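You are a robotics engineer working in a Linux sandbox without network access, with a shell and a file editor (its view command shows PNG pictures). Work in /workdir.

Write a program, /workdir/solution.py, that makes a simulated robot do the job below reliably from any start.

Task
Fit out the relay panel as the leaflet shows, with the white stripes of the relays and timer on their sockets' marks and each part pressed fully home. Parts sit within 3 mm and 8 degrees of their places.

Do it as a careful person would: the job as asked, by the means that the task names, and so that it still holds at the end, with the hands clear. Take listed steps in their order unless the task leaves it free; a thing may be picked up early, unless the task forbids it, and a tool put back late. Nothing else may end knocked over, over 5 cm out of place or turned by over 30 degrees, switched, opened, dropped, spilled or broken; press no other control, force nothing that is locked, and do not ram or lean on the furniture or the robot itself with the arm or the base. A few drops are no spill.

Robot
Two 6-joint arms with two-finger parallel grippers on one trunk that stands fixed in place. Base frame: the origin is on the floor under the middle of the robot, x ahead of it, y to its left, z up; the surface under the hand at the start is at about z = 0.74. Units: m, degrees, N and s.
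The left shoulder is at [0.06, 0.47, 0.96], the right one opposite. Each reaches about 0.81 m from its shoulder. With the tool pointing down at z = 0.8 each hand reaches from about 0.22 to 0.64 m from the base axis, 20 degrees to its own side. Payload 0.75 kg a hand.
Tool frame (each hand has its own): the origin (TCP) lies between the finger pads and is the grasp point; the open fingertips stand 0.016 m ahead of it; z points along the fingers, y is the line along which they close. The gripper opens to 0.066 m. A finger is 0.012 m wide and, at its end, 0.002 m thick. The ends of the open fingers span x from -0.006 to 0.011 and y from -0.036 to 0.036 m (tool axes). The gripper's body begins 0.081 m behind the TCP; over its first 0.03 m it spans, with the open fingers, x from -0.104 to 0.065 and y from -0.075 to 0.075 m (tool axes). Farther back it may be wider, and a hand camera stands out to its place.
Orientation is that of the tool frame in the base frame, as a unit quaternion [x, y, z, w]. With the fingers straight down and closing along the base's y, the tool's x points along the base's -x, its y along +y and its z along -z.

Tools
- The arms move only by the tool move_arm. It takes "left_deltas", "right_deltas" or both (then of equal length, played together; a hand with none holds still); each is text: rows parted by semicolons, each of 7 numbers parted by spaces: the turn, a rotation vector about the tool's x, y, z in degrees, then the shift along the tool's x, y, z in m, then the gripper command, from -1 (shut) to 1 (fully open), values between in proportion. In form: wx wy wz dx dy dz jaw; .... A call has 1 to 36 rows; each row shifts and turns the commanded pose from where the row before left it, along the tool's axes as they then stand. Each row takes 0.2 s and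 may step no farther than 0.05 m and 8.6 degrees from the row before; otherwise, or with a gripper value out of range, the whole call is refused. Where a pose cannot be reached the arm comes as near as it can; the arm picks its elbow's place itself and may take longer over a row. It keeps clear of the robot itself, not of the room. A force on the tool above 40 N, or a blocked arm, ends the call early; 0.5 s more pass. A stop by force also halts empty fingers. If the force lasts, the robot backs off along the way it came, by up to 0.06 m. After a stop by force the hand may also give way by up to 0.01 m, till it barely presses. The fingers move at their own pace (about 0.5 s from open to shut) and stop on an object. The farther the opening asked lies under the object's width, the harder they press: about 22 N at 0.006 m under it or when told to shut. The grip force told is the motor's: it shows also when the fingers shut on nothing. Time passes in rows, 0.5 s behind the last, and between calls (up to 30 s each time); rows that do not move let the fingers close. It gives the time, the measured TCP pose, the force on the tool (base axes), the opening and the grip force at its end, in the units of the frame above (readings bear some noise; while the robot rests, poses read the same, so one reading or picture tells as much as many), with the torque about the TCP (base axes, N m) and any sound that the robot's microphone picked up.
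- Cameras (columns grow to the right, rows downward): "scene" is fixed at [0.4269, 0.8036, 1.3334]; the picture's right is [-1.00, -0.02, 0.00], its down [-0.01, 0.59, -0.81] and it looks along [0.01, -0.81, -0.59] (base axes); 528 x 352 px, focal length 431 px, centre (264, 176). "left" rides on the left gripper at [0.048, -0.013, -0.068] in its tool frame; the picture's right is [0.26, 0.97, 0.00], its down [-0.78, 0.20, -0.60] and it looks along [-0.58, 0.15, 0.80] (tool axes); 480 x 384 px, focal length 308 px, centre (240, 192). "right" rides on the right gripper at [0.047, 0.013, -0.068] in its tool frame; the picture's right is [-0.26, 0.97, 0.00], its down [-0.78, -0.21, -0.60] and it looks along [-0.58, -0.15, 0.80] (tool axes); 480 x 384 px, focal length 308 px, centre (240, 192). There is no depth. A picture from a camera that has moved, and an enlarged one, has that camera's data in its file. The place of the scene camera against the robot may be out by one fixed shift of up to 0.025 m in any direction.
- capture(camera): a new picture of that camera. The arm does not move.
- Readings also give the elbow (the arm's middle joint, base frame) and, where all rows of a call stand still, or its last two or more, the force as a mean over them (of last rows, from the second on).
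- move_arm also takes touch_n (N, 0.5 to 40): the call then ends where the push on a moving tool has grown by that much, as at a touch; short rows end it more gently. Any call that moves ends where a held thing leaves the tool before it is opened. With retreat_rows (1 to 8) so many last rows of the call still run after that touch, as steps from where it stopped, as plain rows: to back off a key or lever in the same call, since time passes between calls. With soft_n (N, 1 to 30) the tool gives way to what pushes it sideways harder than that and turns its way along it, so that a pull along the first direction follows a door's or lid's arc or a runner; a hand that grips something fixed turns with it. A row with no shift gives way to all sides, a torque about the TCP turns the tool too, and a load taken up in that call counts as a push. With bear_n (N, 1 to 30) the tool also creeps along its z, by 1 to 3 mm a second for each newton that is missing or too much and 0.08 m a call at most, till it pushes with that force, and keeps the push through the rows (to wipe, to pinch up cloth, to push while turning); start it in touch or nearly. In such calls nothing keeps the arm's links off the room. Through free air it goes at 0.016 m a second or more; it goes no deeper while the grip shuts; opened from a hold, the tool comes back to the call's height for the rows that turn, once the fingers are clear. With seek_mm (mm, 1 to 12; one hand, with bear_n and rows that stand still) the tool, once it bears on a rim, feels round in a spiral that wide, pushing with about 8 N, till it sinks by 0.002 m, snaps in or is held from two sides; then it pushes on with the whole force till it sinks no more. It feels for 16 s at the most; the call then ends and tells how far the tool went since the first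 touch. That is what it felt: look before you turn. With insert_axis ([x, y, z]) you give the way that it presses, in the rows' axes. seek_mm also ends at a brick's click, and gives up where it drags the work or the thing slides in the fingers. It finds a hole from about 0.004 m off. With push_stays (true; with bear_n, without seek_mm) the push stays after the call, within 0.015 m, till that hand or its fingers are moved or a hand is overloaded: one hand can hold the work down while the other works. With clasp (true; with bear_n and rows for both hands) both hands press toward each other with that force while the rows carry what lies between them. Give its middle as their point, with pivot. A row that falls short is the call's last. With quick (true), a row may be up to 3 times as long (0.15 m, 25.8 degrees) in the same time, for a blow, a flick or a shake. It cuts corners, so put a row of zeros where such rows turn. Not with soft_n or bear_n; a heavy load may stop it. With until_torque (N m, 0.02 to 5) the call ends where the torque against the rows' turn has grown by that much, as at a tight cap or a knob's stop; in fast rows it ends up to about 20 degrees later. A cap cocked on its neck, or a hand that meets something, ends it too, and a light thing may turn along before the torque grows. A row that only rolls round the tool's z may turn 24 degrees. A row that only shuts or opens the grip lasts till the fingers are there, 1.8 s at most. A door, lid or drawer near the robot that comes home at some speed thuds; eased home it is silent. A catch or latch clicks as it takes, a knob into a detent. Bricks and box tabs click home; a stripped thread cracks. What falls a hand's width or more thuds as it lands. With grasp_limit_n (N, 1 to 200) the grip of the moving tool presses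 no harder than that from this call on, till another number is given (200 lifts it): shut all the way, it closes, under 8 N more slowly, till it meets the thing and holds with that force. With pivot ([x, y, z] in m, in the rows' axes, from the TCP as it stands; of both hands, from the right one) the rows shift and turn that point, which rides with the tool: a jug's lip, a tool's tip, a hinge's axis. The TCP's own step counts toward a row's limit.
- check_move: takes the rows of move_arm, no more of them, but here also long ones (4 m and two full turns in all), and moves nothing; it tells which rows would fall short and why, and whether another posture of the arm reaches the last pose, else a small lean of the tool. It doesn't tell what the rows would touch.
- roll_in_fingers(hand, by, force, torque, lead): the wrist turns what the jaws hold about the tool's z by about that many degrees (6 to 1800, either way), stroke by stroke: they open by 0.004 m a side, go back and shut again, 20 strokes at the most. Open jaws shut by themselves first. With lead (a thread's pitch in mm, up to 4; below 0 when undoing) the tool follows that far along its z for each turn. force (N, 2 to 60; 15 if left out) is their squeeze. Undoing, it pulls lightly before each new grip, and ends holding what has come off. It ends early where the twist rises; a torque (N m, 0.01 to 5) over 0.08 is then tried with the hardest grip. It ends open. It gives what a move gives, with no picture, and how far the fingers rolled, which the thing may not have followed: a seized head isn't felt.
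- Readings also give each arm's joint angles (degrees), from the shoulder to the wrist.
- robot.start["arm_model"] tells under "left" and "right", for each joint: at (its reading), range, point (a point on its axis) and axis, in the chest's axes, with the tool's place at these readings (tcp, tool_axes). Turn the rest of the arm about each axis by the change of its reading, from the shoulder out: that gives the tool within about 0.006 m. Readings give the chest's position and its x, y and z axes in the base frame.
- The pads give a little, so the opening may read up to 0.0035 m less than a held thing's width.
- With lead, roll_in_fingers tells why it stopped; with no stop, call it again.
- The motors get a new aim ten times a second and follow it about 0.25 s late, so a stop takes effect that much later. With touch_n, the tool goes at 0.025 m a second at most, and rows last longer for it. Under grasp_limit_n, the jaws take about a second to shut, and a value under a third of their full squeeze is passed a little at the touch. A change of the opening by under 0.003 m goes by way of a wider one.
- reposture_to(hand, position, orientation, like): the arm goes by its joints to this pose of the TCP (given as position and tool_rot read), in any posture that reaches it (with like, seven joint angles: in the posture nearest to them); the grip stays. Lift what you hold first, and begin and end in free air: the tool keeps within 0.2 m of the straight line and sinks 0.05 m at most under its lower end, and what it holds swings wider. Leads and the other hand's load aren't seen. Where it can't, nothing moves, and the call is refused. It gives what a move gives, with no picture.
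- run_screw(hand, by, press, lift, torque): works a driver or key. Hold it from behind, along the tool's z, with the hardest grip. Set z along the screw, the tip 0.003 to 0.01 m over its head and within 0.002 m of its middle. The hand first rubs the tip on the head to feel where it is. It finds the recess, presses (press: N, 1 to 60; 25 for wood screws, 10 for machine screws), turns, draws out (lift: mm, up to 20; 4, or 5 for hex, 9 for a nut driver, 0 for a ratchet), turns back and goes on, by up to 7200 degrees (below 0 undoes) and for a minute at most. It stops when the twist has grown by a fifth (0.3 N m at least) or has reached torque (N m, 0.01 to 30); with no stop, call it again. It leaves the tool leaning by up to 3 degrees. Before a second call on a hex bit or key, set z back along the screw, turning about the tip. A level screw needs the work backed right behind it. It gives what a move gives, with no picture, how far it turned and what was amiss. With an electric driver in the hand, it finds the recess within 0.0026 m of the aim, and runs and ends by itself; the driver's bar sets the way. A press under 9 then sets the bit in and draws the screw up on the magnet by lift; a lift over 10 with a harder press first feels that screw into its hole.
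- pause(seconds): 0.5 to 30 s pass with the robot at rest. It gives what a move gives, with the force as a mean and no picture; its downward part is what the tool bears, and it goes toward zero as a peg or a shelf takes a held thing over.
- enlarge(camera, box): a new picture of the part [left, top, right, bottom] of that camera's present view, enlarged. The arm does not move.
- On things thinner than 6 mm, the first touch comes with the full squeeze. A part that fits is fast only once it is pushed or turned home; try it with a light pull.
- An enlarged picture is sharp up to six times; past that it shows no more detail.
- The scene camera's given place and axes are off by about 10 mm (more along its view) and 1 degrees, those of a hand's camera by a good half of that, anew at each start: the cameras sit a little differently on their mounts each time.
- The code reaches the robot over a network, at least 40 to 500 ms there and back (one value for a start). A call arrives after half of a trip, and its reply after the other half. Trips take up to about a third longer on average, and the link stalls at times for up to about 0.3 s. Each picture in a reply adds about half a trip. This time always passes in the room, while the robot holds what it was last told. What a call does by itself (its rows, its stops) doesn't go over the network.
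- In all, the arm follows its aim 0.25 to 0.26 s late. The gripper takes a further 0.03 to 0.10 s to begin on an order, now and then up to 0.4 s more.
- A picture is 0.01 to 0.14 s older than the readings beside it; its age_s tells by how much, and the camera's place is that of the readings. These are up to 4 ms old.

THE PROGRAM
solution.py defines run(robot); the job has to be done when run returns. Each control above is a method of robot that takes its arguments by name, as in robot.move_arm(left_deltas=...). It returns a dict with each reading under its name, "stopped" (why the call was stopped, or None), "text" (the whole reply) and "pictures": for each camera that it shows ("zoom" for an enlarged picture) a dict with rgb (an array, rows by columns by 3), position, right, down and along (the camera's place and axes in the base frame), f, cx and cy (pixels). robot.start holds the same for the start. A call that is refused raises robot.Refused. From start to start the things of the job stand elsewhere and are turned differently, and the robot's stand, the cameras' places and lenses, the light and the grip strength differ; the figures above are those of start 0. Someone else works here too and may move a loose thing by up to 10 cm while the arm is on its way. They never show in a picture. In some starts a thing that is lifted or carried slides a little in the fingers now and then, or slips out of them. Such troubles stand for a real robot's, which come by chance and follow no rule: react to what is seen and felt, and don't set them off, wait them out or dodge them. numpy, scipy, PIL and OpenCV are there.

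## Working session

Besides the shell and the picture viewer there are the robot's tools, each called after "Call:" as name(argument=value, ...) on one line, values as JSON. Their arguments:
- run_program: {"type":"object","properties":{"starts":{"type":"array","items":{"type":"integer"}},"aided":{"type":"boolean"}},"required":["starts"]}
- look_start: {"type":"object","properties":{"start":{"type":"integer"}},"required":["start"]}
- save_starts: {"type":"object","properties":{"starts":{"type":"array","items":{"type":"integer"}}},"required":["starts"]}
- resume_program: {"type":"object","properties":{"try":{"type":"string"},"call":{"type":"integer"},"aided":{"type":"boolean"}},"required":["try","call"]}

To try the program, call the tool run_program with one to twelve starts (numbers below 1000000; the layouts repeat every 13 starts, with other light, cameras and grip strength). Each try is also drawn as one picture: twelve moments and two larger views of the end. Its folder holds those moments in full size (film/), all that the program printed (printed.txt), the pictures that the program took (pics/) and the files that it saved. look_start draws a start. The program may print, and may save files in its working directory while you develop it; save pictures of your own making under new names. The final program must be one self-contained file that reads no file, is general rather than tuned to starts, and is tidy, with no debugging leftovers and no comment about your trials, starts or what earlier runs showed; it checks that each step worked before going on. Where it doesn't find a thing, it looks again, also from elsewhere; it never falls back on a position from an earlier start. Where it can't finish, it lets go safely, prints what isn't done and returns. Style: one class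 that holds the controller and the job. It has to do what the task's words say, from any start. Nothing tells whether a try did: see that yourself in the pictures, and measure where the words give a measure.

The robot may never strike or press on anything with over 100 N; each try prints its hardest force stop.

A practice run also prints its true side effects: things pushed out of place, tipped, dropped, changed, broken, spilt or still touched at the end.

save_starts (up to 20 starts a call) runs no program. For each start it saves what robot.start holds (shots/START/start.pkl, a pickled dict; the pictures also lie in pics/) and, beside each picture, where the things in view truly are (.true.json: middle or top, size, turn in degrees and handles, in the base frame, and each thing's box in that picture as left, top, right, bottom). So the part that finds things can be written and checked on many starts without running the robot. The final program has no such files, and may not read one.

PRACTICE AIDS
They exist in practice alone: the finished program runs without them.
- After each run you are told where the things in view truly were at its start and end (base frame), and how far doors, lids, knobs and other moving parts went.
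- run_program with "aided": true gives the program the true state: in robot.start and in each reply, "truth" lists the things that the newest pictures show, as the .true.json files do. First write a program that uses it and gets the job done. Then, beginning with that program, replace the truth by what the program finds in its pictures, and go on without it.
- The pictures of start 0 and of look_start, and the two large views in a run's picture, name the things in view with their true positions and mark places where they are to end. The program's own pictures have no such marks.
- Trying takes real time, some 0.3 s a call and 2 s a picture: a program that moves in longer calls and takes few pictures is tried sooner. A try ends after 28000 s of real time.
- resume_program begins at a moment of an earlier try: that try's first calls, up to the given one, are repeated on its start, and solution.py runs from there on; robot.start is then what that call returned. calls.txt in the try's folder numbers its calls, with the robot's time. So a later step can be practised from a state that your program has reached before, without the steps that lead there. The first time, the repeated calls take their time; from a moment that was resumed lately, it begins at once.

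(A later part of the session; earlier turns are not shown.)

```bash
cd /workdir && cat src/a_geom.py src/b_models.py src/d_arm.py
```

```text
"""Fits out the relay panel: fuses, fuse covers, link plugs, then relays and timer.

Things are found by fitting simple solid models to the hand cameras' pictures.
The panel itself serves as the target on which the arms are calibrated.
Lengths are in metres, but the models are written in millimetres.
"""
import contextlib
import functools

import cv2
import numpy as np
from scipy import ndimage
from scipy.spatial.transform import Rotation

MM = 0.001
TABLE = 0.74
UP = np.array([0.0, 0.0, 1.0])


# ---------------------------------------------------------------- poses

def pose(rot=np.eye(3), at=(0, 0, 0)):
    """4 x 4 pose; takes stacks of rotations and places as well."""
    rot, at = np.asarray(rot, float), np.asarray(at, float)
    out = np.zeros(np.broadcast_shapes(rot.shape[:-2], at.shape[:-1]) + (4, 4))
    out[..., :3, :3], out[..., :3, 3], out[..., 3, 3] = rot, at, 1
    return out


def shift(x=0.0, y=0.0, z=0.0):
    return pose(at=np.stack(np.broadcast_arrays(x, y, z), -1))


def spin(vector):
    vector = np.asarray(vector, float)
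    return Rotation.from_rotvec(vector.reshape(-1, 3)).as_matrix().reshape(vector.shape + (3,))


def turn(axis, degrees):
    angle = np.radians(degrees)
    a, b = {"x": (1, 2), "y": (2, 0), "z": (0, 1)}[axis]
    out = np.tile(np.eye(4), np.shape(angle) + (1, 1))
    out[..., a, a] = out[..., b, b] = np.cos(angle)
    out[..., b, a], out[..., a, b] = np.sin(angle), -np.sin(angle)
    return out


def rotvec(rot):
    return Rotation.from_matrix(rot[..., :3, :3]).as_rotvec()


def inverse(frame):
    rot = np.swapaxes(frame[..., :3, :3], -1, -2)
    return pose(rot, -(rot @ frame[..., :3, 3:])[..., 0])


def apply(frame, points):
    return points @ np.swapaxes(frame[..., :3, :3], -1, -2) + frame[..., None, :3, 3]


def combined(*stacks):
    """Every product of one pose from each stack."""
    return functools.reduce(lambda a, b: (a.reshape(-1, 1, 4, 4) @ b).reshape(-1, 4, 4), stacks)


def nudge(step):
    """The small motion given by a shift and a rotation vector."""
    return pose(spin(step[..., 3:]), step[..., :3])


def offset(a, b):
    """The step that nudges pose a into pose b, in a's axes."""
    between = inverse(a) @ b
    return np.concatenate([between[..., :3, 3], rotvec(between)], -1)


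def carried(frame):
    """Matrix that rewrites a nudge in the frame's axes as one in its parent's."""
    rot = frame[:3, :3]
    return np.block([[rot, np.cross(frame[:3, 3], rot.T).T], [np.zeros((3, 3)), rot]])


def norm(vectors):
    return np.sqrt(np.einsum("...i,...i->...", vectors, vectors))


def unit(vectors):
    return vectors / np.maximum(norm(vectors), 1e-12)[..., None]


def stiffness(mm, degrees):
    """Information matrix of a pose known to so many millimetres and degrees."""
    return np.diag(np.r_[np.broadcast_to(mm, 3) * MM, np.radians(np.broadcast_to(degrees, 3))] ** -2.0)


# ---------------------------------------------------------------- solid models

def prism(outline, z0, z1, colour, frame=np.eye(4)):
    """Convex solid: the rings of corners at its two ends, and its colour."""
    rings = [np.c_[outline, np.full(len(outline), z)] * MM for z in (z0, z1)]
    return apply(frame, np.array(rings)), colour


def block(x, y, long, wide, z0, z1, colour, radius=0.0):
    steps = (0, 45, 90) if radius else (0,)
    outline = [(x + sx * (long / 2 - radius) + radius * np.cos(np.radians(90 * k + a)),
                y + sy * (wide / 2 - radius) + radius * np.sin(np.radians(90 * k + a)))
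               for k, (sx, sy) in enumerate(((1, 1), (-1, 1), (-1, -1), (1, -1))) for a in steps]
    return prism(outline, z0, z1, colour)


def rod(x, y, radius, z0, z1, colour, frame=np.eye(4), sides=16):
    angles = np.arange(sides) * 2 * np.pi / sides
    return prism(np.c_[x + radius * np.cos(angles), y + radius * np.sin(angles)], z0, z1, colour, frame)


def facets(rings):
    """Normals of a solid's sides and two ends, and a point on each."""
    low, high = rings
    sides = unit(np.cross(np.roll(low, -1, 0) - high, np.roll(high, -1, 0) - low))
    ends = [unit(np.cross(ring, np.roll(ring, -1, 0)).sum(0)) for ring in (low[::-1], high)]
    return np.vstack([sides, ends]), np.vstack([low, low[:1], high[:1]])


def edges_of(rings):
    """Both ends of each edge and the normals of the two faces that meet in it.

    A solid thinner than 0.3 mm is a print on a surface: it has its outline only.
    """
    low, high = rings
    normals = facets(rings)[0]
    sides, bottom, top = normals[:-2], normals[[-2] * len(low)], normals[[-1] * len(low)]
    if norm(high[0] - low[0]) < 0.3 * MM:
        return np.stack([high, np.roll(high, -1, 0), top, top], 1)
    return np.concatenate([np.stack([high, np.roll(high, -1, 0), top, sides], 1),
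                           np.stack([low, np.roll(low, -1, 0), bottom, sides], 1),
                           np.stack([low, high, sides, np.roll(sides, 1, 0)], 1)])


def make_model(solids, spacing):
    """Samples the edges and faces of the solids about every `spacing` mm."""
    spacing *= MM
    random = np.random.default_rng(0)
    edges = np.concatenate([edges_of(rings) for rings, _ in solids])
    lengths = norm(edges[:, 1] - edges[:, 0])
    ends = np.cumsum(lengths)
    along = np.arange(spacing / 2, ends[-1], spacing)
    index = np.searchsorted(ends, along)
    share = (ends[index] - along) / lengths[index]
    a, b, first, second = edges[index].transpose(1, 0, 2)
    bend = (first * second).sum(1)
    spots, spot_normals, colours, hulls = [], [], [], []
    for rings, colour in solids:
        low, high = rings
        normals, anchors = facets(rings)
        if norm(high[0] - low[0]) >= 0.3 * MM or len(low) == 4:
            middle = rings.mean((0, 1))
            hulls.append((normals, (normals * anchors).sum(1), middle, norm(rings - middle).max()))
        faces = [np.array([low[k - 1], low[k], high[k], high[k - 1]]) for k in np.roll(range(len(low)), -1)]
        for face, normal in zip(faces + [low, high], normals):
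            for p, q in zip(face[1:-1] - face[0], face[2:] - face[0]):
                count = int(norm(np.cross(p, q)) / 2 / (2 * spacing) ** 2 + random.random())
                mix = (random.random(2) + np.arange(count)[:, None] * [0.7549, 0.5698]) % 1
                mix = np.where(mix.sum(1, keepdims=True) > 1, 1 - mix, mix)
                spots += list(face[0] + mix @ [p, q])
                spot_normals += [normal] * count
                colours += [colour] * count
    spots, spot_normals, colours = np.array(spots), np.array(spot_normals), np.array(colours)
    bare = np.all([((spots + spot_normals * 1e-4) @ hull[0].T > hull[1]).any(1) for hull in hulls], 0)
    corners = np.concatenate([rings.reshape(-1, 3) for rings, _ in solids])
    return {"points": b + (a - b) * share[:, None], "tangents": unit(b - a), "normals": np.array([first, second]),
            "crease": (bend < 0.5) | (bend > 0.9999), "hulls": hulls, "corners": corners,
            "index": index, "share": share,
            "spots": spots[bare], "spot_normals": spot_normals[bare], "colours": colours[bare]}


def hidden(model, eye, points, skin=-0.05 * MM):
    """Which of the points the model hides from the eye; all in the model's frame."""
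    out = np.zeros(len(points), bool)
    rays = eye - points
    towards = unit(rays)
    for normals, levels, middle, radius in model["hulls"]:
        distance = max(norm(eye - middle), radius)
        near = np.flatnonzero(towards @ (eye - middle) >= np.sqrt(distance ** 2 - radius ** 2))
        rate = normals @ rays[near].T
        when = ((levels + skin)[:, None] - normals @ points[near].T) / np.where(np.abs(rate) < 1e-9, 1e-9, rate)
        out[near] |= np.where(rate > -1e-9, when, 1).min(0) > np.where(rate <= -1e-9, when, 0).max(0)
    return out


def outlined(model, eye):
    """Which edge points would show from the eye if nothing stood in front of them."""
    first, second = ((normal * (eye - model["points"])).sum(-1) > 0 for normal in model["normals"])
    return (first ^ second) | (first & second & model["crease"])


def visible_edges(model, eye):
    index = np.flatnonzero(outlined(model, eye))
    return index[~hidden(model, eye, model["points"][index])]


# ---------------------------------------------------------------- the things of the job
# The panel's x points away from the robot. A part's frame is that of its seat on the panel.

ALONG_X = turn("y", 90)
FUSE_SEATS = [(-42, 102), (-42, 62), (-42, 22)]
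PLUG_SEATS = {"red": (-18, -36), "yellow": (-18, -96), "blue": (-62, -36), "black": (-62, -96)}
RELAY_SEATS = [(50, 93), (50, 31), (50, -31), (50, -93)]
RELAY_RESTS = [(x, y) for x in (-61, 5) for y in (202, 268)]
PLUG_RESTS = [(80, y) for y in (174, 218, 262, 306)]
HOLDER_TOP = 17
ENTRY = {"fuse": 12.6 * MM, "cover": 19 * MM, "plug": 14.5 * MM, "relay": 12.5 * MM}


def panel_solids():
    solids = [block(0, 0, 176, 262, 0, 6.8, "white", 3)]
    solids += [rod(81 * a, 124 * b, 3.4, 6.8, 8, "steel") for a in (-1, 1) for b in (-1, 1)]
    for x, y in RELAY_SEATS:
        solids += [block(x, y, 58, 46.2, 7, 15, "black"), block(x, y, 34.6, 33, 15, 24.2, "black", 1.5),
                   block(x - 14.7, y, 5.9, 7.7, 24.2, 24.4, "white"), rod(x, y, 4.1, 24.2, 24.3, "black")]
        for side in (-1, 1):
            solids += [block(x + side * 23.1, y + end, 11.7, 1.6, 15, 18.5, "black") for end in (-22.4, 22.4)]
            solids += [rod(x + side * 23.2, y + 11.13 * (k - 1.5), 2.9, 17.1, 17.2, "steel") for k in range(4)]
    for x, y in FUSE_SEATS:
        solids.append(block(x, y, 71.6, 35.7, 7, 17, "black"))
        for side in (-1, 1):
            solids += [block(x + side * 21, y, 8.9, 13.9, 17, 21.7, "brass"),
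                       block(x + side * 27.9, y, 1.9, 11.8, 17, 33.8, "black")]
            solids += [block(x + side * 21, y + jaw, 8.9, 3.1, 17, 34.2, "brass") for jaw in (-9.3, 9.3)]
    for colour, (x, y) in PLUG_SEATS.items():
        solids.append(block(x, y, 19.8, 39.8, 7, 24.6, colour, 2))
        for pin in (-9.5, 9.5):
            solids += [rod(x, y + pin, 3.3, 24.9, 25, "brass"), rod(x, y + pin, 1.95, 25, 25.1, "black")]
    return solids


def holder_solids():
    """The wooden holders that are screwed down beside the panel."""
    solids = [block(-28, 235, 124, 124, 0, HOLDER_TOP, "wood"), block(80, 240, 44, 164, 0, HOLDER_TOP, "wood"),
              block(-60, -240, 44, 128, 0, 6.3, "wood")]
    solids += [rod(x, y, 11.8, HOLDER_TOP, HOLDER_TOP + 0.1, "clear") for x, y in RELAY_RESTS]
    solids += [block(x, y, 25.6, 5.6, HOLDER_TOP, HOLDER_TOP + 0.1, "black") for x, y in PLUG_RESTS]
    return solids + [block(-60 + x, -240 + y + side, 6.4, 2, 6.3, 12, "wood")
                     for x in (-18, 18) for y in (-46, 0, 46) for side in (-9, 9)]


def fuse_solids(colour):
    return [rod(0, 0, 6.85, -15.6, 15.6, colour, ALONG_X), rod(0, 0, 7.18, 15.6, 25.35, "steel", ALONG_X),
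            rod(0, 0, 7.18, -25.35, -15.6, "steel", ALONG_X)]


def cover_solids(colour):
    return [block(0, 0, 64, 27.9, 0, 23.3, colour), block(0, 0, 30, 12, 23.3, 35.3, colour, 2.5),
            block(0, 0, 30, 12, 35.3, 35.4, "white", 2.5)]


def plug_solids(colour):
    return [block(0, 0, 13, 31, 0, 22.1, colour, 2.5),
            block(0, 0, 1.6, 19, 22.1, 22.2, "black" if colour == "yellow" else "white"),
            rod(0, -9.5, 1.9, -15.3, 0, "steel", sides=8), rod(0, 9.5, 1.9, -15.3, 0, "steel", sides=8)]


def relay_solids(colour):
    """A relay, or with a grey case the timer. The pins come last."""
    stripe = np.array([(0.3, -3.55), (50.8, -3.55), (50.8, 3.55), (0.3, 3.55)])
    solids = [block(0, 0, 32.8, 32.8, 0, 5.1, "black", 2),
              block(0, 0, 32.7, 32.7, 5.1, 49.2, "clear" if colour == "blue" else colour, 1.5),
              block(0, 0, 32.8, 32.8, 49.2, 50.8, colour, 1.5), block(-12.2, 0, 9.3, 7.1, 50.8, 51, "white"),
              prism(stripe, 16.6, 16.8, "steel", turn("y", -90)), rod(0, 0, 3.85, -12.8, 0, "black", sides=8)]
    if colour == "grey":
        solids.append(rod(3.8, 0, 9.2, 50.8, 55, "black"))
    return solids + [rod(8.6 * np.cos(angle), 8.6 * np.sin(angle), 1.35, -10.8, 0, "steel", sides=6)
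                     for angle in np.radians(np.arange(22.5, 360, 45))]


def finger_solids(opening):
    """The tapering ends of the two fingers and then their shafts, in the tool's frame."""
    def ring(x0, x1, y0, y1, z):
        return [(x0, y0, z), (x1, y0, z), (x1, y1, z), (x0, y1, z)]

    rings = np.array([ring(-29, 28, 4.3, 29, -50), ring(-17.8, 16.7, 4.3, 21.2, -28), ring(-2, 8, 0, 1.75, 16)])
    rings = rings * MM + [0, opening / 2, 0]
    return [(piece, "black") for pair in (rings[1:], rings[:2]) for piece in (pair, pair[:, ::-1] * [1, -1, 1])]


STATION = panel_solids() + holder_solids()
SHAPES = {"fuse": fuse_solids, "cover": cover_solids, "plug": plug_solids, "relay": relay_solids}


@functools.cache
def rough_panel():
    model = make_model(panel_solids(), 9)
    open_above = ~hidden(model, 9 * UP, model["spots"] + model["spot_normals"] * 1e-4)
    return {**model, **{name: model[name][open_above] for name in ("spots", "spot_normals", "colours")}}


@functools.cache
def kind_of(shape, colour):
    """What is known of one kind of part."""
    solids = SHAPES[shape](colour)
    fine = make_model(solids, 1.2)
    return {"shape": shape, "colour": colour, "solids": solids, "fine": fine,
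            "rough": make_model(solids[:-8] if shape == "relay" else solids, 3),
            "middle": (fine["corners"].min(0) + fine["corners"].max(0)) / 2}


def steps_of_job():
    """The kinds of part and their seats on the panel, in the leaflet's order."""
    steps = [("fuse", colour, at, 29) for colour, at in zip(("green", "green", "red"), FUSE_SEATS)]
    steps += [("cover", "grey", at, 17) for at in FUSE_SEATS]
    steps += [("plug", colour, at, 26.3) for colour, at in PLUG_SEATS.items()]
    steps += [("relay", colour, at, 25.3) for colour, at in zip(("blue", "orange", "blue", "grey"), RELAY_SEATS)]
    return [(kind_of(shape, colour), shift(x * MM, y * MM, z * MM)) for shape, colour, (x, y), z in steps]


def middle_of(part):
    return apply(part["pose"], part["kind"]["middle"][None])[0]


def bodies(parts):
    return [(part["kind"]["solids"], part["pose"]) for part in parts]


def others(parts, *left_out):
    return [part for part in parts if not any(part is other for other in left_out)]


def lacking(parts):
    """The kinds of which the job needs more than these parts."""
    needed = [kind for kind, _ in steps_of_job()]
    return [kind for kind in {id(kind): kind for kind in needed}.values()
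            if sum(part["kind"] is kind for part in parts) < sum(other is kind for other in needed)]


# ---------------------------------------------------------------- the arms' geometry

SIDE = {"left": 1, "right": -1}
OTHER = {"left": "right", "right": "left"}
SHOULDER = {hand: np.array([0.06, 0.47 * side, 0.96]) for hand, side in SIDE.items()}
ELBOW_AHEAD, UPPER_ARM, FOREARM, HAND = 0.0595, 0.3, 0.3, 0.1997
STRETCH = 0.602
FULL_OPENING = 0.066
PARKED = np.array([0.0, -35, 115, 0, 90, 0])
SPRINGS = np.array([250, 330, 280, 65, 110, 30])


def forward(hand, angles):
    """Tool pose for joint angles in degrees."""
    waist, shoulder, elbow, twist, wrist, roll = np.moveaxis(angles, -1, 0)
    return (shift(*SHOULDER[hand]) @ turn("z", waist) @ turn("y", shoulder) @ shift(ELBOW_AHEAD, 0, UPPER_ARM)
            @ turn("y", elbow) @ shift(z=FOREARM) @ turn("z", twist) @ turn("y", wrist) @ turn("z", roll)
            @ shift(z=HAND))


def wrist_of(hand, tool):
    return tool[..., :3, 3] - HAND * tool[..., :3, 2] - SHOULDER[hand]


def joints(hand, tool):
    """Joint angles for a tool pose; a pose out of reach is drawn toward the shoulder."""
    x, y, z = np.moveaxis(wrist_of(hand, tool), -1, 0)
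    out = np.minimum(np.hypot(x, y), np.sqrt(np.maximum(STRETCH ** 2 - z ** 2, 0)))
    upper, kink = np.hypot(ELBOW_AHEAD, UPPER_ARM), np.arctan2(ELBOW_AHEAD, UPPER_ARM)
    bend = np.arccos(np.clip((out ** 2 + z ** 2 - upper ** 2 - FOREARM ** 2) / (2 * upper * FOREARM), -1, 1))
    lean = np.arctan2(out, z) - np.arctan2(FOREARM * np.sin(bend), upper + FOREARM * np.cos(bend))
    waist = np.arctan2(y, x)
    forearm = turn("z", np.degrees(waist)) @ turn("y", np.degrees(lean + bend))
    rest = np.swapaxes(forearm, -1, -2) @ tool
    return np.degrees(np.stack([waist, lean - kink, bend + kink, np.arctan2(rest[..., 1, 2], rest[..., 0, 2]),
                                np.arccos(np.clip(rest[..., 2, 2], -1, 1)),
                                np.arctan2(rest[..., 2, 1], -rest[..., 2, 0])], -1))


def strain(hand, tool):
    """How near a pose takes the arm to its limits: 0 is easy, infinite is out of reach."""
    waist, _, elbow, twist, wrist, roll = np.abs(np.moveaxis(joints(hand, tool), -1, 0))
    near = np.array([ramp(norm(wrist_of(hand, tool)), 0.54, 0.595), ramp(elbow, 130, 150), ramp(waist, 90, 110),
                     ramp(twist, 60, 120), ramp(wrist, 35, 14), ramp(wrist, 105, 120), ramp(roll, 150, 168)])
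    return np.where(near.max(0) < 1, (near ** 2).sum(0), np.inf)


def droop(angles):
    """How far gravity pulls each joint past its command, after a move downward."""
    shoulder, elbow, _, wrist = np.moveaxis(np.radians(angles[..., 1:5]), -1, 0)
    reach = np.stack([np.sin(shoulder + 0.2), np.sin(shoulder + elbow), np.sin(shoulder + elbow + wrist)], -1)
    return reach @ np.array([[0, 0.5, 0, 0, 0, 0], [0, 0.3, 0.1, 0, 0, 0], [0, 0.1, 0.1, 0, 0.1, 0]])


def pushing(hand, tool, depth):
    """The pose to aim at, about `depth` lower, so that the soft joints push straight down from this one."""
    angles = joints(hand, tool)
    levers = (forward(hand, angles + 0.01 * np.eye(6))[:, 2, 3] - forward(hand, angles)[2, 3]) / 0.01
    return forward(hand, angles - depth * levers / SPRINGS / (levers ** 2 / SPRINGS).sum())


def between(a, b, shares):
    """Poses along the straight way from a to b."""
    return a @ nudge(offset(a, b) * np.asarray(shares)[:, None])


def paced(path, stride):
    """Picks the rows of a move from a finely divided path, so that it starts and ends gently."""
    steps = offset(path[:-1], path[1:])
    along = np.r_[0, np.cumsum(np.maximum(norm(steps[:, :3]) / stride, norm(steps[:, 3:]) / np.radians(7.5)))]
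    count = int(along[-1]) + 4
    pace = np.minimum(np.minimum(np.arange(1, count + 1) / 2, np.arange(count, 0, -1) / 4), 1)
    place = np.interp(np.cumsum(pace) / pace.sum() * along[-1], along, np.arange(len(path)))
    index = np.minimum(place.astype(int), len(steps) - 1)
    return path[index] @ nudge(steps[index] * (place - index)[:, None])


def hand_points(opening):
    """Points on the fingers and, with some room to spare, round the gripper, its camera and the wrist."""
    def grid(x0, x1, y0, y1, z, step):
        xs, ys = (np.linspace(a, b, int((b - a) / step) + 2) for a, b in ((x0, x1), (y0, y1)))
        return [(x, y, z) for x in xs for y in ys]

    levels, spans = (-72, -47, -28, 17), ((-33, -33, -19, -1), (33, 33, 18, 8), (0, 2, 4, 0), (36, 32, 23, 2))
    finger = np.array([point for z in (17, 14, 11, 8, 4, 0, -5, -10, -16, -22, -28, -37, -47, -60)
                       for point in grid(*(np.interp(z, levels, span) for span in spans), z, 10)])
    finger = finger * MM + [0, opening / 2, 0]
    body = (grid(-44, 30, -86, 86, -67, 13) + grid(-44, 30, -86, 86, -100, 22) + grid(42, 71, -30, 30, -63, 13)
            + grid(42, 71, -30, 30, -90, 15) + grid(-110, -50, -29, 29, -89, 15) + grid(-127, -60, -29, 29, -108, 20))
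    for z in (-130, -165, -200, -235):
        body += grid(-48, 35, -40, 40, z, 28)
    return np.vstack([finger, finger * [1, -1, 1], np.array(body) * MM])


# ---------------------------------------------------------------- calibration

JOINT_DOUBT = [0.9, 0.5, 0.5, 3.0, 2.5, 3.0]
MOUNT_DOUBT = [0.15 * MM] * 3 + [np.radians(0.3)] * 3


def panel_pose(errors):
    return shift(errors[0], errors[1], TABLE) @ turn("z", errors[2])


def arm_errors(errors, hand):
    """A hand's joint offsets and the nudge of its camera, out of all the calibrated numbers."""
    return errors[3:].reshape(2, 2, 6)[list(SIDE).index(hand)]


def calibrate(errors, mounts, sightings):
    """Finds the panel's place and the arms' errors that explain where the cameras saw the panel."""
    doubt = np.r_[1, 1, 30, (JOINT_DOUBT + MOUNT_DOUBT) * 2]
    stacks = {hand: [np.array(column) for column in zip(*seen)] for hand, seen in sightings.items() if seen}

    def misfits(guess):
        rows = []
        for hand, (angles, cameras, scales) in stacks.items():
            offsets, mount = arm_errors(guess, hand)
            expected = forward(hand, angles + offsets) @ nudge(mount) @ mounts[hand]
            rows.append(scales @ offset(expected, panel_pose(guess) @ cameras)[..., None])
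        return np.concatenate(rows)[..., 0]

    for outlier in (1e6, 100, 20):
        now = misfits(errors)
        rates = np.array([(misfits(errors + step) - now).ravel() / 1e-4 for step in np.diag(doubt) * 1e-4])
        weighted = rates * np.repeat(1 / (1 + (now ** 2).sum(1) / outlier), 6)
        errors = errors - doubt * np.linalg.solve(weighted @ rates.T + np.eye(len(doubt)),
                                                  weighted @ now.ravel() + errors / doubt)
    return errors


# ---------------------------------------------------------------- the height of things on the bench

CELL = 0.002
MAP_CORNER = np.array([0.15, -0.8])
MAP_SIZE = (420, 792)


def cells(points):
    return ((points[..., :2] - MAP_CORNER) / CELL)[..., ::-1]


def bare_map():
    """The bench, and the robot's own base at its near edge."""
    heights = np.full(MAP_SIZE, TABLE, np.float32)
    heights[:int((0.19 - MAP_CORNER[0]) / CELL)] = 0.84
    return heights


def raise_map(heights, solids, frame):
    """Enters the solids, standing at this pose, in a map of heights."""
    for rings, _ in solids:
        rings = apply(frame, rings)
        normals, anchors = facets(rings)
        at = cells(rings.reshape(-1, 3))[:, ::-1]
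        box = tuple(slice(*np.clip([int(low), int(high) + 2], 0, size))
                    for low, high, size in zip(at.min(0), at.max(0), MAP_SIZE))
        ground = np.moveaxis(np.mgrid[box], 0, -1) * CELL + MAP_CORNER
        rise = np.where(np.abs(normals[:, 2]) < 1e-6, 1e-6, normals[:, 2])
        level = ((normals * anchors).sum(1) - ground @ normals[:, :2].T) / rise
        top, bottom = level[..., rise > 0].min(-1), level[..., rise < 0].max(-1)
        heights[box] = np.maximum(heights[box], np.where(top > bottom, top, 0))
    return heights


def padded(heights, margin):
    """The map with everything grown sideways by the margin."""
    size = 2 * round(margin / CELL) + 1
    return cv2.dilate(heights, cv2.getStructuringElement(cv2.MORPH_ELLIPSE, (size, size)))


def headroom(heights, frames, points):
    """How far the points stand above the map, at the least, for each of the poses."""
    placed = apply(frames, points)
    return (placed[..., 2] - np.maximum(lookup(heights, cells(placed).clip(0)), TABLE)).min(-1)


def finger_plane(tool):
    """The steepest way up along which the fingers slide past what lies between them."""
    return unit(UP - tool[:3, 1] * tool[2, 1])
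```

```bash
cd /workdir && cat src/e_plan.py src/f_grasp.py
```

```text
# ---------------------------------------------------------------- where to look from

CAMERA = np.array([0.048, 0, -0.068])
NEAR = (0.2, 0.27, 0.35, 0.45)
FAR = (0.3, 0.36, 0.45)


def viewing_poses(hand, point, distance, slant):
    """Tool poses that show the point between the open fingers, `slant` degrees off the tool's axis."""
    bearing = np.degrees(np.arctan2(*(point - SHOULDER[hand])[1::-1]))
    lean, swing, roll = (grid.ravel() for grid in np.meshgrid(
        np.arange(-24, 85, 12), np.arange(-36, 37, 12), np.arange(-160, 161, 20)))
    ahead = CAMERA + distance * turn("y", -slant)[:3, 2]
    tools = (pose(at=point) @ turn("z", bearing) @ turn("y", 180 - lean) @ turn("x", swing) @ turn("z", roll)
             @ pose(at=-ahead))
    return tools[strain(hand, tools) < 0.8]


def sight_lines(tools, point):
    return unit(apply(tools, CAMERA[None])[..., 0, :] - point)


def survey_poses(hand, panel):
    """Poses, high over the bench, that show a hand's side of the work place from several directions."""
    side, chosen = SIDE[hand], []
    for x, y, toward in ((0, 0, (0, 0.7)), (0, 0, (-0.7, 0)), (-0.16, 0.02, (0, 0)), (-0.16, 0.18, (0, -0.3)),
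                         (-0.16, 0.33, (0, 0.1)), (-0.12, 0.2, (0.4, 0.3)), (0, 0.17, (0, 0)), (0, 0.33, (-0.3, -0.4)),
                         (0.13, 0.3, (0, 0)), (0.13, 0.18, (-0.2, 0.6)), (0.14, 0.05, (0, 0)),
                         (0.13, 0.2, (-0.7, -0.2))):
        point = apply(panel, np.array([[x, y * side, 0]]))[0]
        tools = np.concatenate([viewing_poses(hand, point, distance, 21) for distance in (0.35, 0.4)])
        tools = tools[tools[:, 2, 3] > np.where(tools[:, 0, 3] > panel[0, 3] + 0.06, 1.03, 0.98)]
        if len(tools):
            wanted = unit(np.array([toward[0], toward[1] * side, 1]))
            cost = norm(sight_lines(tools, point) - wanted) + 0.1 * strain(hand, tools)
            chosen.append(tools[np.argmin(cost + np.abs(joints(hand, tools)[:, 5]) / 1500)])
    return chosen


def arm_points(hand, tool):
    """Points along the middle of an arm, from its shoulder to its tool."""
    angles = joints(hand, tool)
    elbow = turn("z", angles[..., 0]) @ turn("y", angles[..., 1]) @ shift(ELBOW_AHEAD, 0, UPPER_ARM)
    knots = [0 * elbow[..., :3, 3], elbow[..., :3, 3], wrist_of(hand, tool), tool[..., :3, 3] - SHOULDER[hand]]
    return SHOULDER[hand] + np.concatenate([np.linspace(a, b, 6, axis=-2) for a, b in zip(knots, knots[1:])], -2)


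def hand_solids(opening):
    """The fingers, the gripper with its cameras and the wrist, in the tool's frame."""
    return finger_solids(opening) + [
        block(0, 0, 48, opening / MM + 64, -72, -50, "black"), block(-7, 0, 64, 162, -98, -72, "black"),
        block(56, 0, 24, 56, -92, -64, "black"), block(-82, 0, 80, 50, -140, -92, "black"),
        block(-12, 0, 64, 66, -240, -98, "black")]


def in_sight(eyes, points, heights, blockers=()):
    """For each eye, the share of the points that neither things on the bench nor the solids hide from it."""
    rays = unit(eyes[:, None] - points)
    steps = points[:, None] + rays[:, :, None] * np.r_[np.arange(6, 60, 6), np.arange(60, 220, 16)][:, None] * MM
    clear = steps[..., 2] > lookup(heights, cells(steps))
    for rings in blockers:
        normals, anchors = facets(rings)
        clear &= (steps @ normals.T > (normals * anchors).sum(1) + 2 * MM).any(-1)
    return clear.all(-1).mean(-1)


def lookout(hand, now, points, heights, clutter, shun, elevation, distances, busy=None):
    """The cost of the best pose from which a hand's camera sees the points, and that pose.

    It looks from another side than the eyes in `shun`. `busy` is the other hand's pose and opening, if that stays.
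    """
    site = points.mean(0)
    tools = np.concatenate([viewing_poses(hand, site, distance, 21) for distance in distances])
    eyes = apply(tools, CAMERA[None])[:, 0]
    lines = unit(eyes - site)
    costs = (norm(eyes - site) + np.abs(np.degrees(np.arcsin(lines[:, 2])) - elevation) / 60
             + 0.3 * strain(hand, tools) + np.abs(joints(hand, tools) - joints(hand, now)).max(-1) / 500)
    for eye in shun:
        costs += ramp(lines @ unit(eye - site), 0.5, 1) ** 2
    if busy:
        costs[arms_apart(hand, tools, busy[0]) < 0.21] = np.inf
    index = np.argsort(costs)[:min(np.isfinite(costs).sum(), 600)]
    blanket = padded(np.maximum(heights, clutter).clip(TABLE + 0.055), 0.03)
    index = index[headroom(blanket, tools[index], hand_points(FULL_OPENING)[::3]) > 0.04]
    if not len(index):
        return np.inf, None
    blockers = [apply(busy[0], rings) for rings, _ in hand_solids(busy[1])] if busy else ()
    costs = costs[index] - 2.5 * in_sight(eyes[index], points, heights, blockers)
    return costs.min(), tools[index[costs.argmin()]]


def arms_apart(hand, tools, other):
    """For each pose of a hand, how near the middle of its arm comes to that of the other arm."""
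    return norm(arm_points(hand, tools)[:, :, None] - arm_points(OTHER[hand], other)).min((1, 2))


# ---------------------------------------------------------------- planning grasps

PAD = np.array([3.5, 0, 11]) * MM
TIP = np.array([3.5, 0, 16]) * MM
PLAY = 0.008
RELEASE = 0.006
REGRASP = 3.0


@functools.cache
def grasps_of(shape):
    """Tool poses in a part's frame, the widths that they grip, their costs, and their extra costs at the seat."""
    if shape == "fuse":
        grips = [((x, 0, z), 0, 13.7, abs(x) / 30 + cost, 0) for x in (-7, 0, 7) for z, cost in ((1, 0), (3.5, 1))]
        grips.append(((0, 0, 2), 90, 50.7, 1, np.inf))
    elif shape == "cover":
        grips = [((0, 0, 32), 0, 12, 0, 0), ((0, 0, 32), 90, 30, 0.3, 0), ((0, 0, 14), 0, 27.9, 0.8, np.inf)]
    elif shape == "plug":
        grips = [((0, 0, 13), 90, 13, 0, 0), ((0, 0, 13), 0, 31, 0.2, 0)]
        grips += [((x, 0, 13), 0, 31, 0.5, 0) for x in (-3, 3)] + [((0, y, 13), 90, 13, 1, np.inf) for y in (-8, 8)]
    else:
        grips = [((0, 0, z), yaw, 32.8, cost, 0) for z, cost in ((30, 0), (41, 0.2)) for yaw in range(0, 360, 90)]
        grips += [(turn("z", yaw)[:3, :3] @ (x, 0, z), yaw, 32.8, 1, np.inf)
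                  for x in (-9, 9) for z in (20, 38) for yaw in range(0, 360, 90)]
    tilts = np.arange(-60, 61, 6) if shape == "fuse" else np.arange(-180, 180, 6)
    tools = np.concatenate([pose(at=np.multiply(point, MM)) @ turn("z", yaw) @ turn("y", 180 + tilts) @ pose(at=-PAD)
                            for point, yaw, *_ in grips])
    widths, costs, at_seat = np.repeat([grip[2:] for grip in grips], len(tilts), 0).T
    return tools, widths * MM, costs, at_seat


def alike(kind, frame, roll=48):
    """The poses in which the part fills the same room and serves the same."""
    if kind["shape"] == "fuse":
        level = frame @ turn("x", np.degrees(np.arctan2(-frame[2, 1], frame[2, 2])))
        return combined(level, turn("x", np.arange(-roll, roll + 1, 8)), turn("z", [0, 180]))
    return frame @ turn("z", [0] if kind["shape"] == "relay" else [0, 180])


def margins_of(heights):
    """The map grown by wider and wider margins, each with the cost of coming within it."""
    things = np.where(heights > TABLE + MM, heights, 0)
    return [(padded(things, side * MM) + above * MM, cost)
            for side, above, cost in ((8, 5, 0.3), (4, 3, 1.0), (2, 1, 3.0), (0, 0, np.inf))]


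def crowding(margins, tools, openings):
    """The cost of how near the hand comes to things at each of the poses."""
    costs = np.zeros(len(tools))
    for opening in np.unique(openings):
        points, index = hand_points(opening).astype(np.float32), np.flatnonzero(openings == opening)
        for some in np.array_split(index, len(index) // 500 + 1):
            placed = apply(tools[some].astype(np.float32), points)
            column, row = np.moveaxis(np.rint(cells(placed)).astype(int), -1, 0)
            cell = row.clip(0, MAP_SIZE[0] - 1) * MAP_SIZE[1] + column.clip(0, MAP_SIZE[1] - 1)
            for heights, cost in margins:
                costs[some[(placed[..., 2] < heights.ravel()[cell]).any(1)]] = cost
            costs[some[placed[..., 2].min(1) < TABLE - MM]] = np.inf
    return costs


def effort(hand, margins, tools, openings):
    """The cost of taking the hand to each of the poses; infinite where it can't go."""
    costs = np.full(tools.shape[:-2], np.inf)
    openings = np.broadcast_to(openings, costs.shape)
    upright = (tools[..., 2, 2] < -0.3) & (openings <= FULL_OPENING)
    costs[upright] = 1.5 * strain(hand, tools[upright]) + 2 * (1 + tools[upright][:, 2, 2])
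    within = np.isfinite(costs)
    costs[within] += crowding(margins, tools[within], openings[within])
    return costs


def efforts(margins, tools, openings):
    return np.array([effort(hand, margins, tools, openings) for hand in SIDE])


def pick_options(part, margins):
    """The cost of each hand's each grasp on a loose part, the tool's pose for it and the opening it needs.

    Where nothing better is left, the jaws meet the part askew and turn it. Grasps that have failed cost more.
    """
    kind, middle = part["kind"], pose(at=middle_of(part))
    grasps, widths, own, _ = grasps_of(kind["shape"])
    skews, same = np.array([0, -10, 10, -20, 20, -32, 32, -44, 44]), alike(kind, part["pose"], 24)
    tools = combined(middle @ turn("z", skews) @ inverse(middle), same)[:, None] @ grasps
    skews = np.radians(np.repeat(np.abs(skews), len(same)))[:, None]
    openings = widths / np.cos(skews) + 0.016 * np.tan(skews) + PLAY
    costs = efforts(margins, tools, openings) + skews * (1 + 300 * widths) + own
    for failed in part.get("failed", ()):
        costs += 3 * ramp(norm(tools[..., :3, :3] - failed[:3, :3]).max(-1), 0.8, 0.2)
    best, each = costs.argmin(1), np.arange(len(grasps))
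    return costs.min(1), tools[best, each], openings[best, each]


def rests_for(kind, panel, heights, avoid):
    """Poses in which a part may be set down in between, away from some places, and the cost of each."""
    plan, yaws = ground_plan(), turn("z", np.arange(0, 360, 30))
    taken = np.any([norm(plan - place[:2]) < 0.06 for place in avoid], 0)
    room = cv2.distanceTransform(((heights < TABLE + MM) & ~taken).astype(np.uint8), cv2.DIST_L2, 3) * CELL
    room = np.minimum(room, plan[..., 0] - BENCH_EDGE - 0.02)
    reaches = [norm(plan - SHOULDER[hand][:2]) for hand in SIDE]
    spots = []
    for far in (np.maximum(*reaches).clip(0.57), np.abs(reaches[0] - 0.48), np.abs(reaches[1] - 0.48)):
        worth = 8 * np.minimum(room, 0.05) + np.minimum(room, 0.09) - far - 0.3 * norm(plan - panel[:2, 3])
        spots.append(plan[np.unravel_index(worth.argmax(), worth.shape)])
    ways = [(np.eye(4), 0.5 if kind["shape"] in ("fuse", "cover") else 2.5)]
    if kind["shape"] == "cover":
        ways += [(turn("x", side), 1) for side in (-90, 90)]
    elif kind["shape"] != "fuse":
        ways += [(turn("y", 90) @ turn("z", side), 1) for side in range(0, 360, 90 if kind["shape"] == "relay" else 180)]
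    ways = [(way @ pose(at=-kind["middle"]), cost) for way, cost in ways]
    rests = [(shift(*spot, TABLE - lowest(kind, way)) @ yaw @ way, cost)
             for spot in spots for way, cost in ways for yaw in yaws]
    holes, turns = {"relay": (RELAY_RESTS, range(0, 360, 15)), "plug": (PLUG_RESTS, (90, 270))}.get(
        kind["shape"], ((), ()))
    for x, y in holes:
        hole = panel @ shift(x * MM, y * MM, HOLDER_TOP * MM)
        around = norm(plan - hole[:2, 3]) < 0.028
        if heights[around].max() < hole[2, 3] + MM and not (taken & around).any():
            rests += [(hole @ turn("z", angle), 0.5) for angle in turns]
    return tuple(map(np.array, zip(*rests)))


def heights_with(ground, parts):
    heights = ground.copy()
    for part in parts:
        raise_map(heights, part["kind"]["solids"], part["pose"])
    return heights


def seat_is_free(seated, parts):
    loose = heights_with(np.zeros(MAP_SIZE, np.float32), [part for part in parts if not part.get("home")])
    return headroom(padded(loose, 0.002), seated["pose"], seated["kind"]["rough"]["points"]) > 0


def seat_costs(seated, margins):
    """The cost of seating a part with each hand's each grasp."""
    grasps, widths, _, at_seat = grasps_of(seated["kind"]["shape"])
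    return efforts(margins, alike(seated["kind"], seated["pose"])[:, None] @ grasps, widths + RELEASE).min(1) + at_seat


def plan_move(part, seated, parts, ground, panel, before=(), avoid=()):
    """The best grasp with which to start a loose part on its way to its seat, by way of rests if need be.

    If other parts have to be seated before it, it is only set aside.
    """
    kind = part["kind"]
    grasps, widths, own, _ = grasps_of(kind["shape"])
    heights = heights_with(ground, others(parts, part))
    margins = margins_of(heights)
    picks, tools, openings = pick_options(part, margins)
    if picks.min() == np.inf or not (before or seat_is_free(seated, others(parts, part))):
        return {"cost": np.inf, "part": part}
    direct = seat_costs(seated, margins_of(heights_with(ground, before)) if before else margins)
    rests, rest_costs = rests_for(kind, panel, heights, avoid)
    at_rest, by_rest = efforts(margins, rests[:, None] @ grasps, widths + PLAY), direct
    for _ in range(3):
        onward = (at_rest + own + np.minimum(direct, by_rest)[:, None]).min((0, 2)) + rest_costs + REGRASP
        by_rest = (at_rest + onward[:, None]).min(1)
    costs = picks + (by_rest if before else np.minimum(direct, by_rest))
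    best = np.unravel_index(costs.argmin(), costs.shape)
    return {"cost": costs[best], "part": part, "hand": list(SIDE)[best[0]], "tool": tools[best], "grasp": grasps[best[1]],
            "opening": openings[best], "width": widths[best[1]], "seated": None if before else seated,
            "rests": rests, "onward": onward, "margins": margins}


def next_move(to_do, parts, ground, panel):
    """What to take next: a part for the next seat, or else one that has to be set aside first.

    That is one which stands in the way, or one which would be hard to reach once this seat is filled.
    """
    def aside(part, avoid):
        turn_of = next((k for k, seated in enumerate(to_do) if k and seated["kind"] is part["kind"]), None)
        if turn_of is None or part.get("moves", 0) >= 2:
            return {"cost": np.inf}
        return plan_move(part, to_do[turn_of], parts, ground, panel, to_do[:turn_of], avoid)

    def pick_cost(part, around):
        return pick_options(part, margins_of(heights_with(ground, others(around, part))))[0].min()

    seated, loose = to_do[0], [part for part in parts if not part.get("home")]
    moves = [plan_move(part, seated, parts, ground, panel) for part in loose if part["kind"] is seated["kind"]]
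    best = min(moves, key=lambda move: move["cost"])
    places = np.array([middle_of(best["part"]), middle_of(seated)])
    near = sorted(others(loose, best["part"]), key=lambda part: norm(places - middle_of(part)).min())
    if best["cost"] > 9:
        for gone in ([near[k]] if k < 4 else near[:4] for k in range(min(len(near), 5))):
            if plan_move(best["part"], seated, others(parts, *gone), ground, panel)["cost"] < best["cost"] - 3:
                move = next((move for move in (aside(part, places) for part in gone) if move["cost"] < np.inf), None)
                if move:
                    return move
    for part in near:
        if norm(middle_of(part) - places[1] - [0.07, 0, 0]) < 0.16:
            later = pick_cost(part, others(parts, best["part"]) + [seated])
            if later > 4 and pick_cost(part, parts) < later - 2.5 and (move := aside(part, places))["cost"] < np.inf:
                return move
    return best


def press_plan(part, margins):
    """The hand and the pose with which the shut fingertips best press on the middle of a part's top."""
    top = middle_of(part) + UP * (part["kind"]["fine"]["corners"][:, 2].max() - part["kind"]["middle"][2])
    heading = np.degrees(np.arctan2(part["pose"][1, 0], part["pose"][0, 0]))
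    tools = fingertip_poses(top, heading, np.arange(-60, 61, 5)).reshape(-1, 4, 4)
    costs = efforts(margins, tools, 0)
    hand, best = np.unravel_index(costs.argmin(), costs.shape)
    if costs[hand, best] == np.inf:
        raise RuntimeError("no finger reaches the part's top")
    return list(SIDE)[hand], tools[best]


def fingertip_poses(point, heading, tilts):
    """Poses that put the shut fingertips on a point: for each tilt, from all sides."""
    return pose(at=point) @ turn("z", heading + np.arange(0, 360, 15)) @ turn("y", 180 + tilts)[:, None] @ pose(at=-TIP)


def routes(tolls):
    """For each cell of a grid, the cost of the cheapest way to it from the middle one."""
    costs = np.full(tolls.shape, np.inf)
    costs[len(tolls) // 2, len(tolls) // 2] = 0
    for _ in range(2 * len(tolls)):
        costs = np.minimum(costs, ndimage.grey_erosion(costs, structure=-np.hypot(*np.mgrid[-1:2, -1:2])) + tolls)
    return costs


def drag_plan(part, heights):
    """The hand and the poses with which a fingertip best drags a part, by its top, to where a grasp reaches it."""
    margins, points = margins_of(heights), apply(part["pose"], part["kind"]["rough"]["points"])
    moves = shift(*np.mgrid[-20:21, -20:21] * 0.007)
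    placed = apply(moves, points)
    rubbing = (placed[..., 2] < lookup(margins[2][0], cells(placed)) - 3 * MM).sum(-1)
    free = rubbing <= rubbing[20, 20] * ramp(norm(moves[..., :3, 3]), 0.03, 0.01)
    free &= placed[..., 0].min(-1) >= min(points[:, 0].min(), BENCH_EDGE + 0.03)
    own = ndimage.grey_erosion(heights_with(np.zeros(MAP_SIZE, np.float32), [part]), 3)
    top = np.c_[ground_plan()[own > 0], own[own > 0] + MM]
    top = top[top[:, 2] > np.median(top[:, 2]) - MM]
    top = top[np.argsort(norm(top - top.mean(0)))[::len(top) // 14 + 1]]
    tools = np.hstack([fingertip_poses(spot, 5 * k, np.arange(-56, 57, 7)) for k, spot in enumerate(top)])
    ways = []
    for hand, costs in zip(SIDE, efforts(margins, tools, 0) + np.linspace(0, 2, tools.shape[1])):
        for tool in tools[np.arange(len(tools)), costs.argmin(1)][costs.min(1) < np.inf]:
            tolls = np.full(free.shape, np.inf)
            tolls[free] = effort(hand, margins, moves[free] @ tool, 0)
            ways.append((hand, tool, routes(tolls)))
    lengths = np.min([costs for *_, costs in ways] + [np.full(free.shape, np.inf)], 0)
    goals = np.argwhere((lengths < np.inf) & (norm(moves[..., :3, 3]) > 0.015))
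    if not len(goals):
        raise RuntimeError("no grasp and no fingertip reaches the part")

    def worth(goal):
        there = {"kind": part["kind"], "pose": moves[goal] @ part["pose"]}
        reach = min(norm(middle_of(there) - SHOULDER[hand]) for hand in SIDE)
        return min(pick_options(there, margins)[0].min(), 30 * reach) + 0.03 * lengths[goal]

    trail = [min(map(tuple, goals[np.random.default_rng(0).permutation(len(goals))[:120]]), key=worth)]
    hand, tool, costs = min(ways, key=lambda way: way[2][trail[0]])
    while costs[trail[-1]] > 0:
        row, column = trail[-1]
        around = np.pad(costs, 1, constant_values=np.inf)[row:row + 3, column:column + 3]
        trail.append(tuple(np.add(trail[-1], divmod(around.argmin(), 3)) - 1))
    return hand, np.array([moves[cell] for cell in trail[::-1]]) @ tool
```

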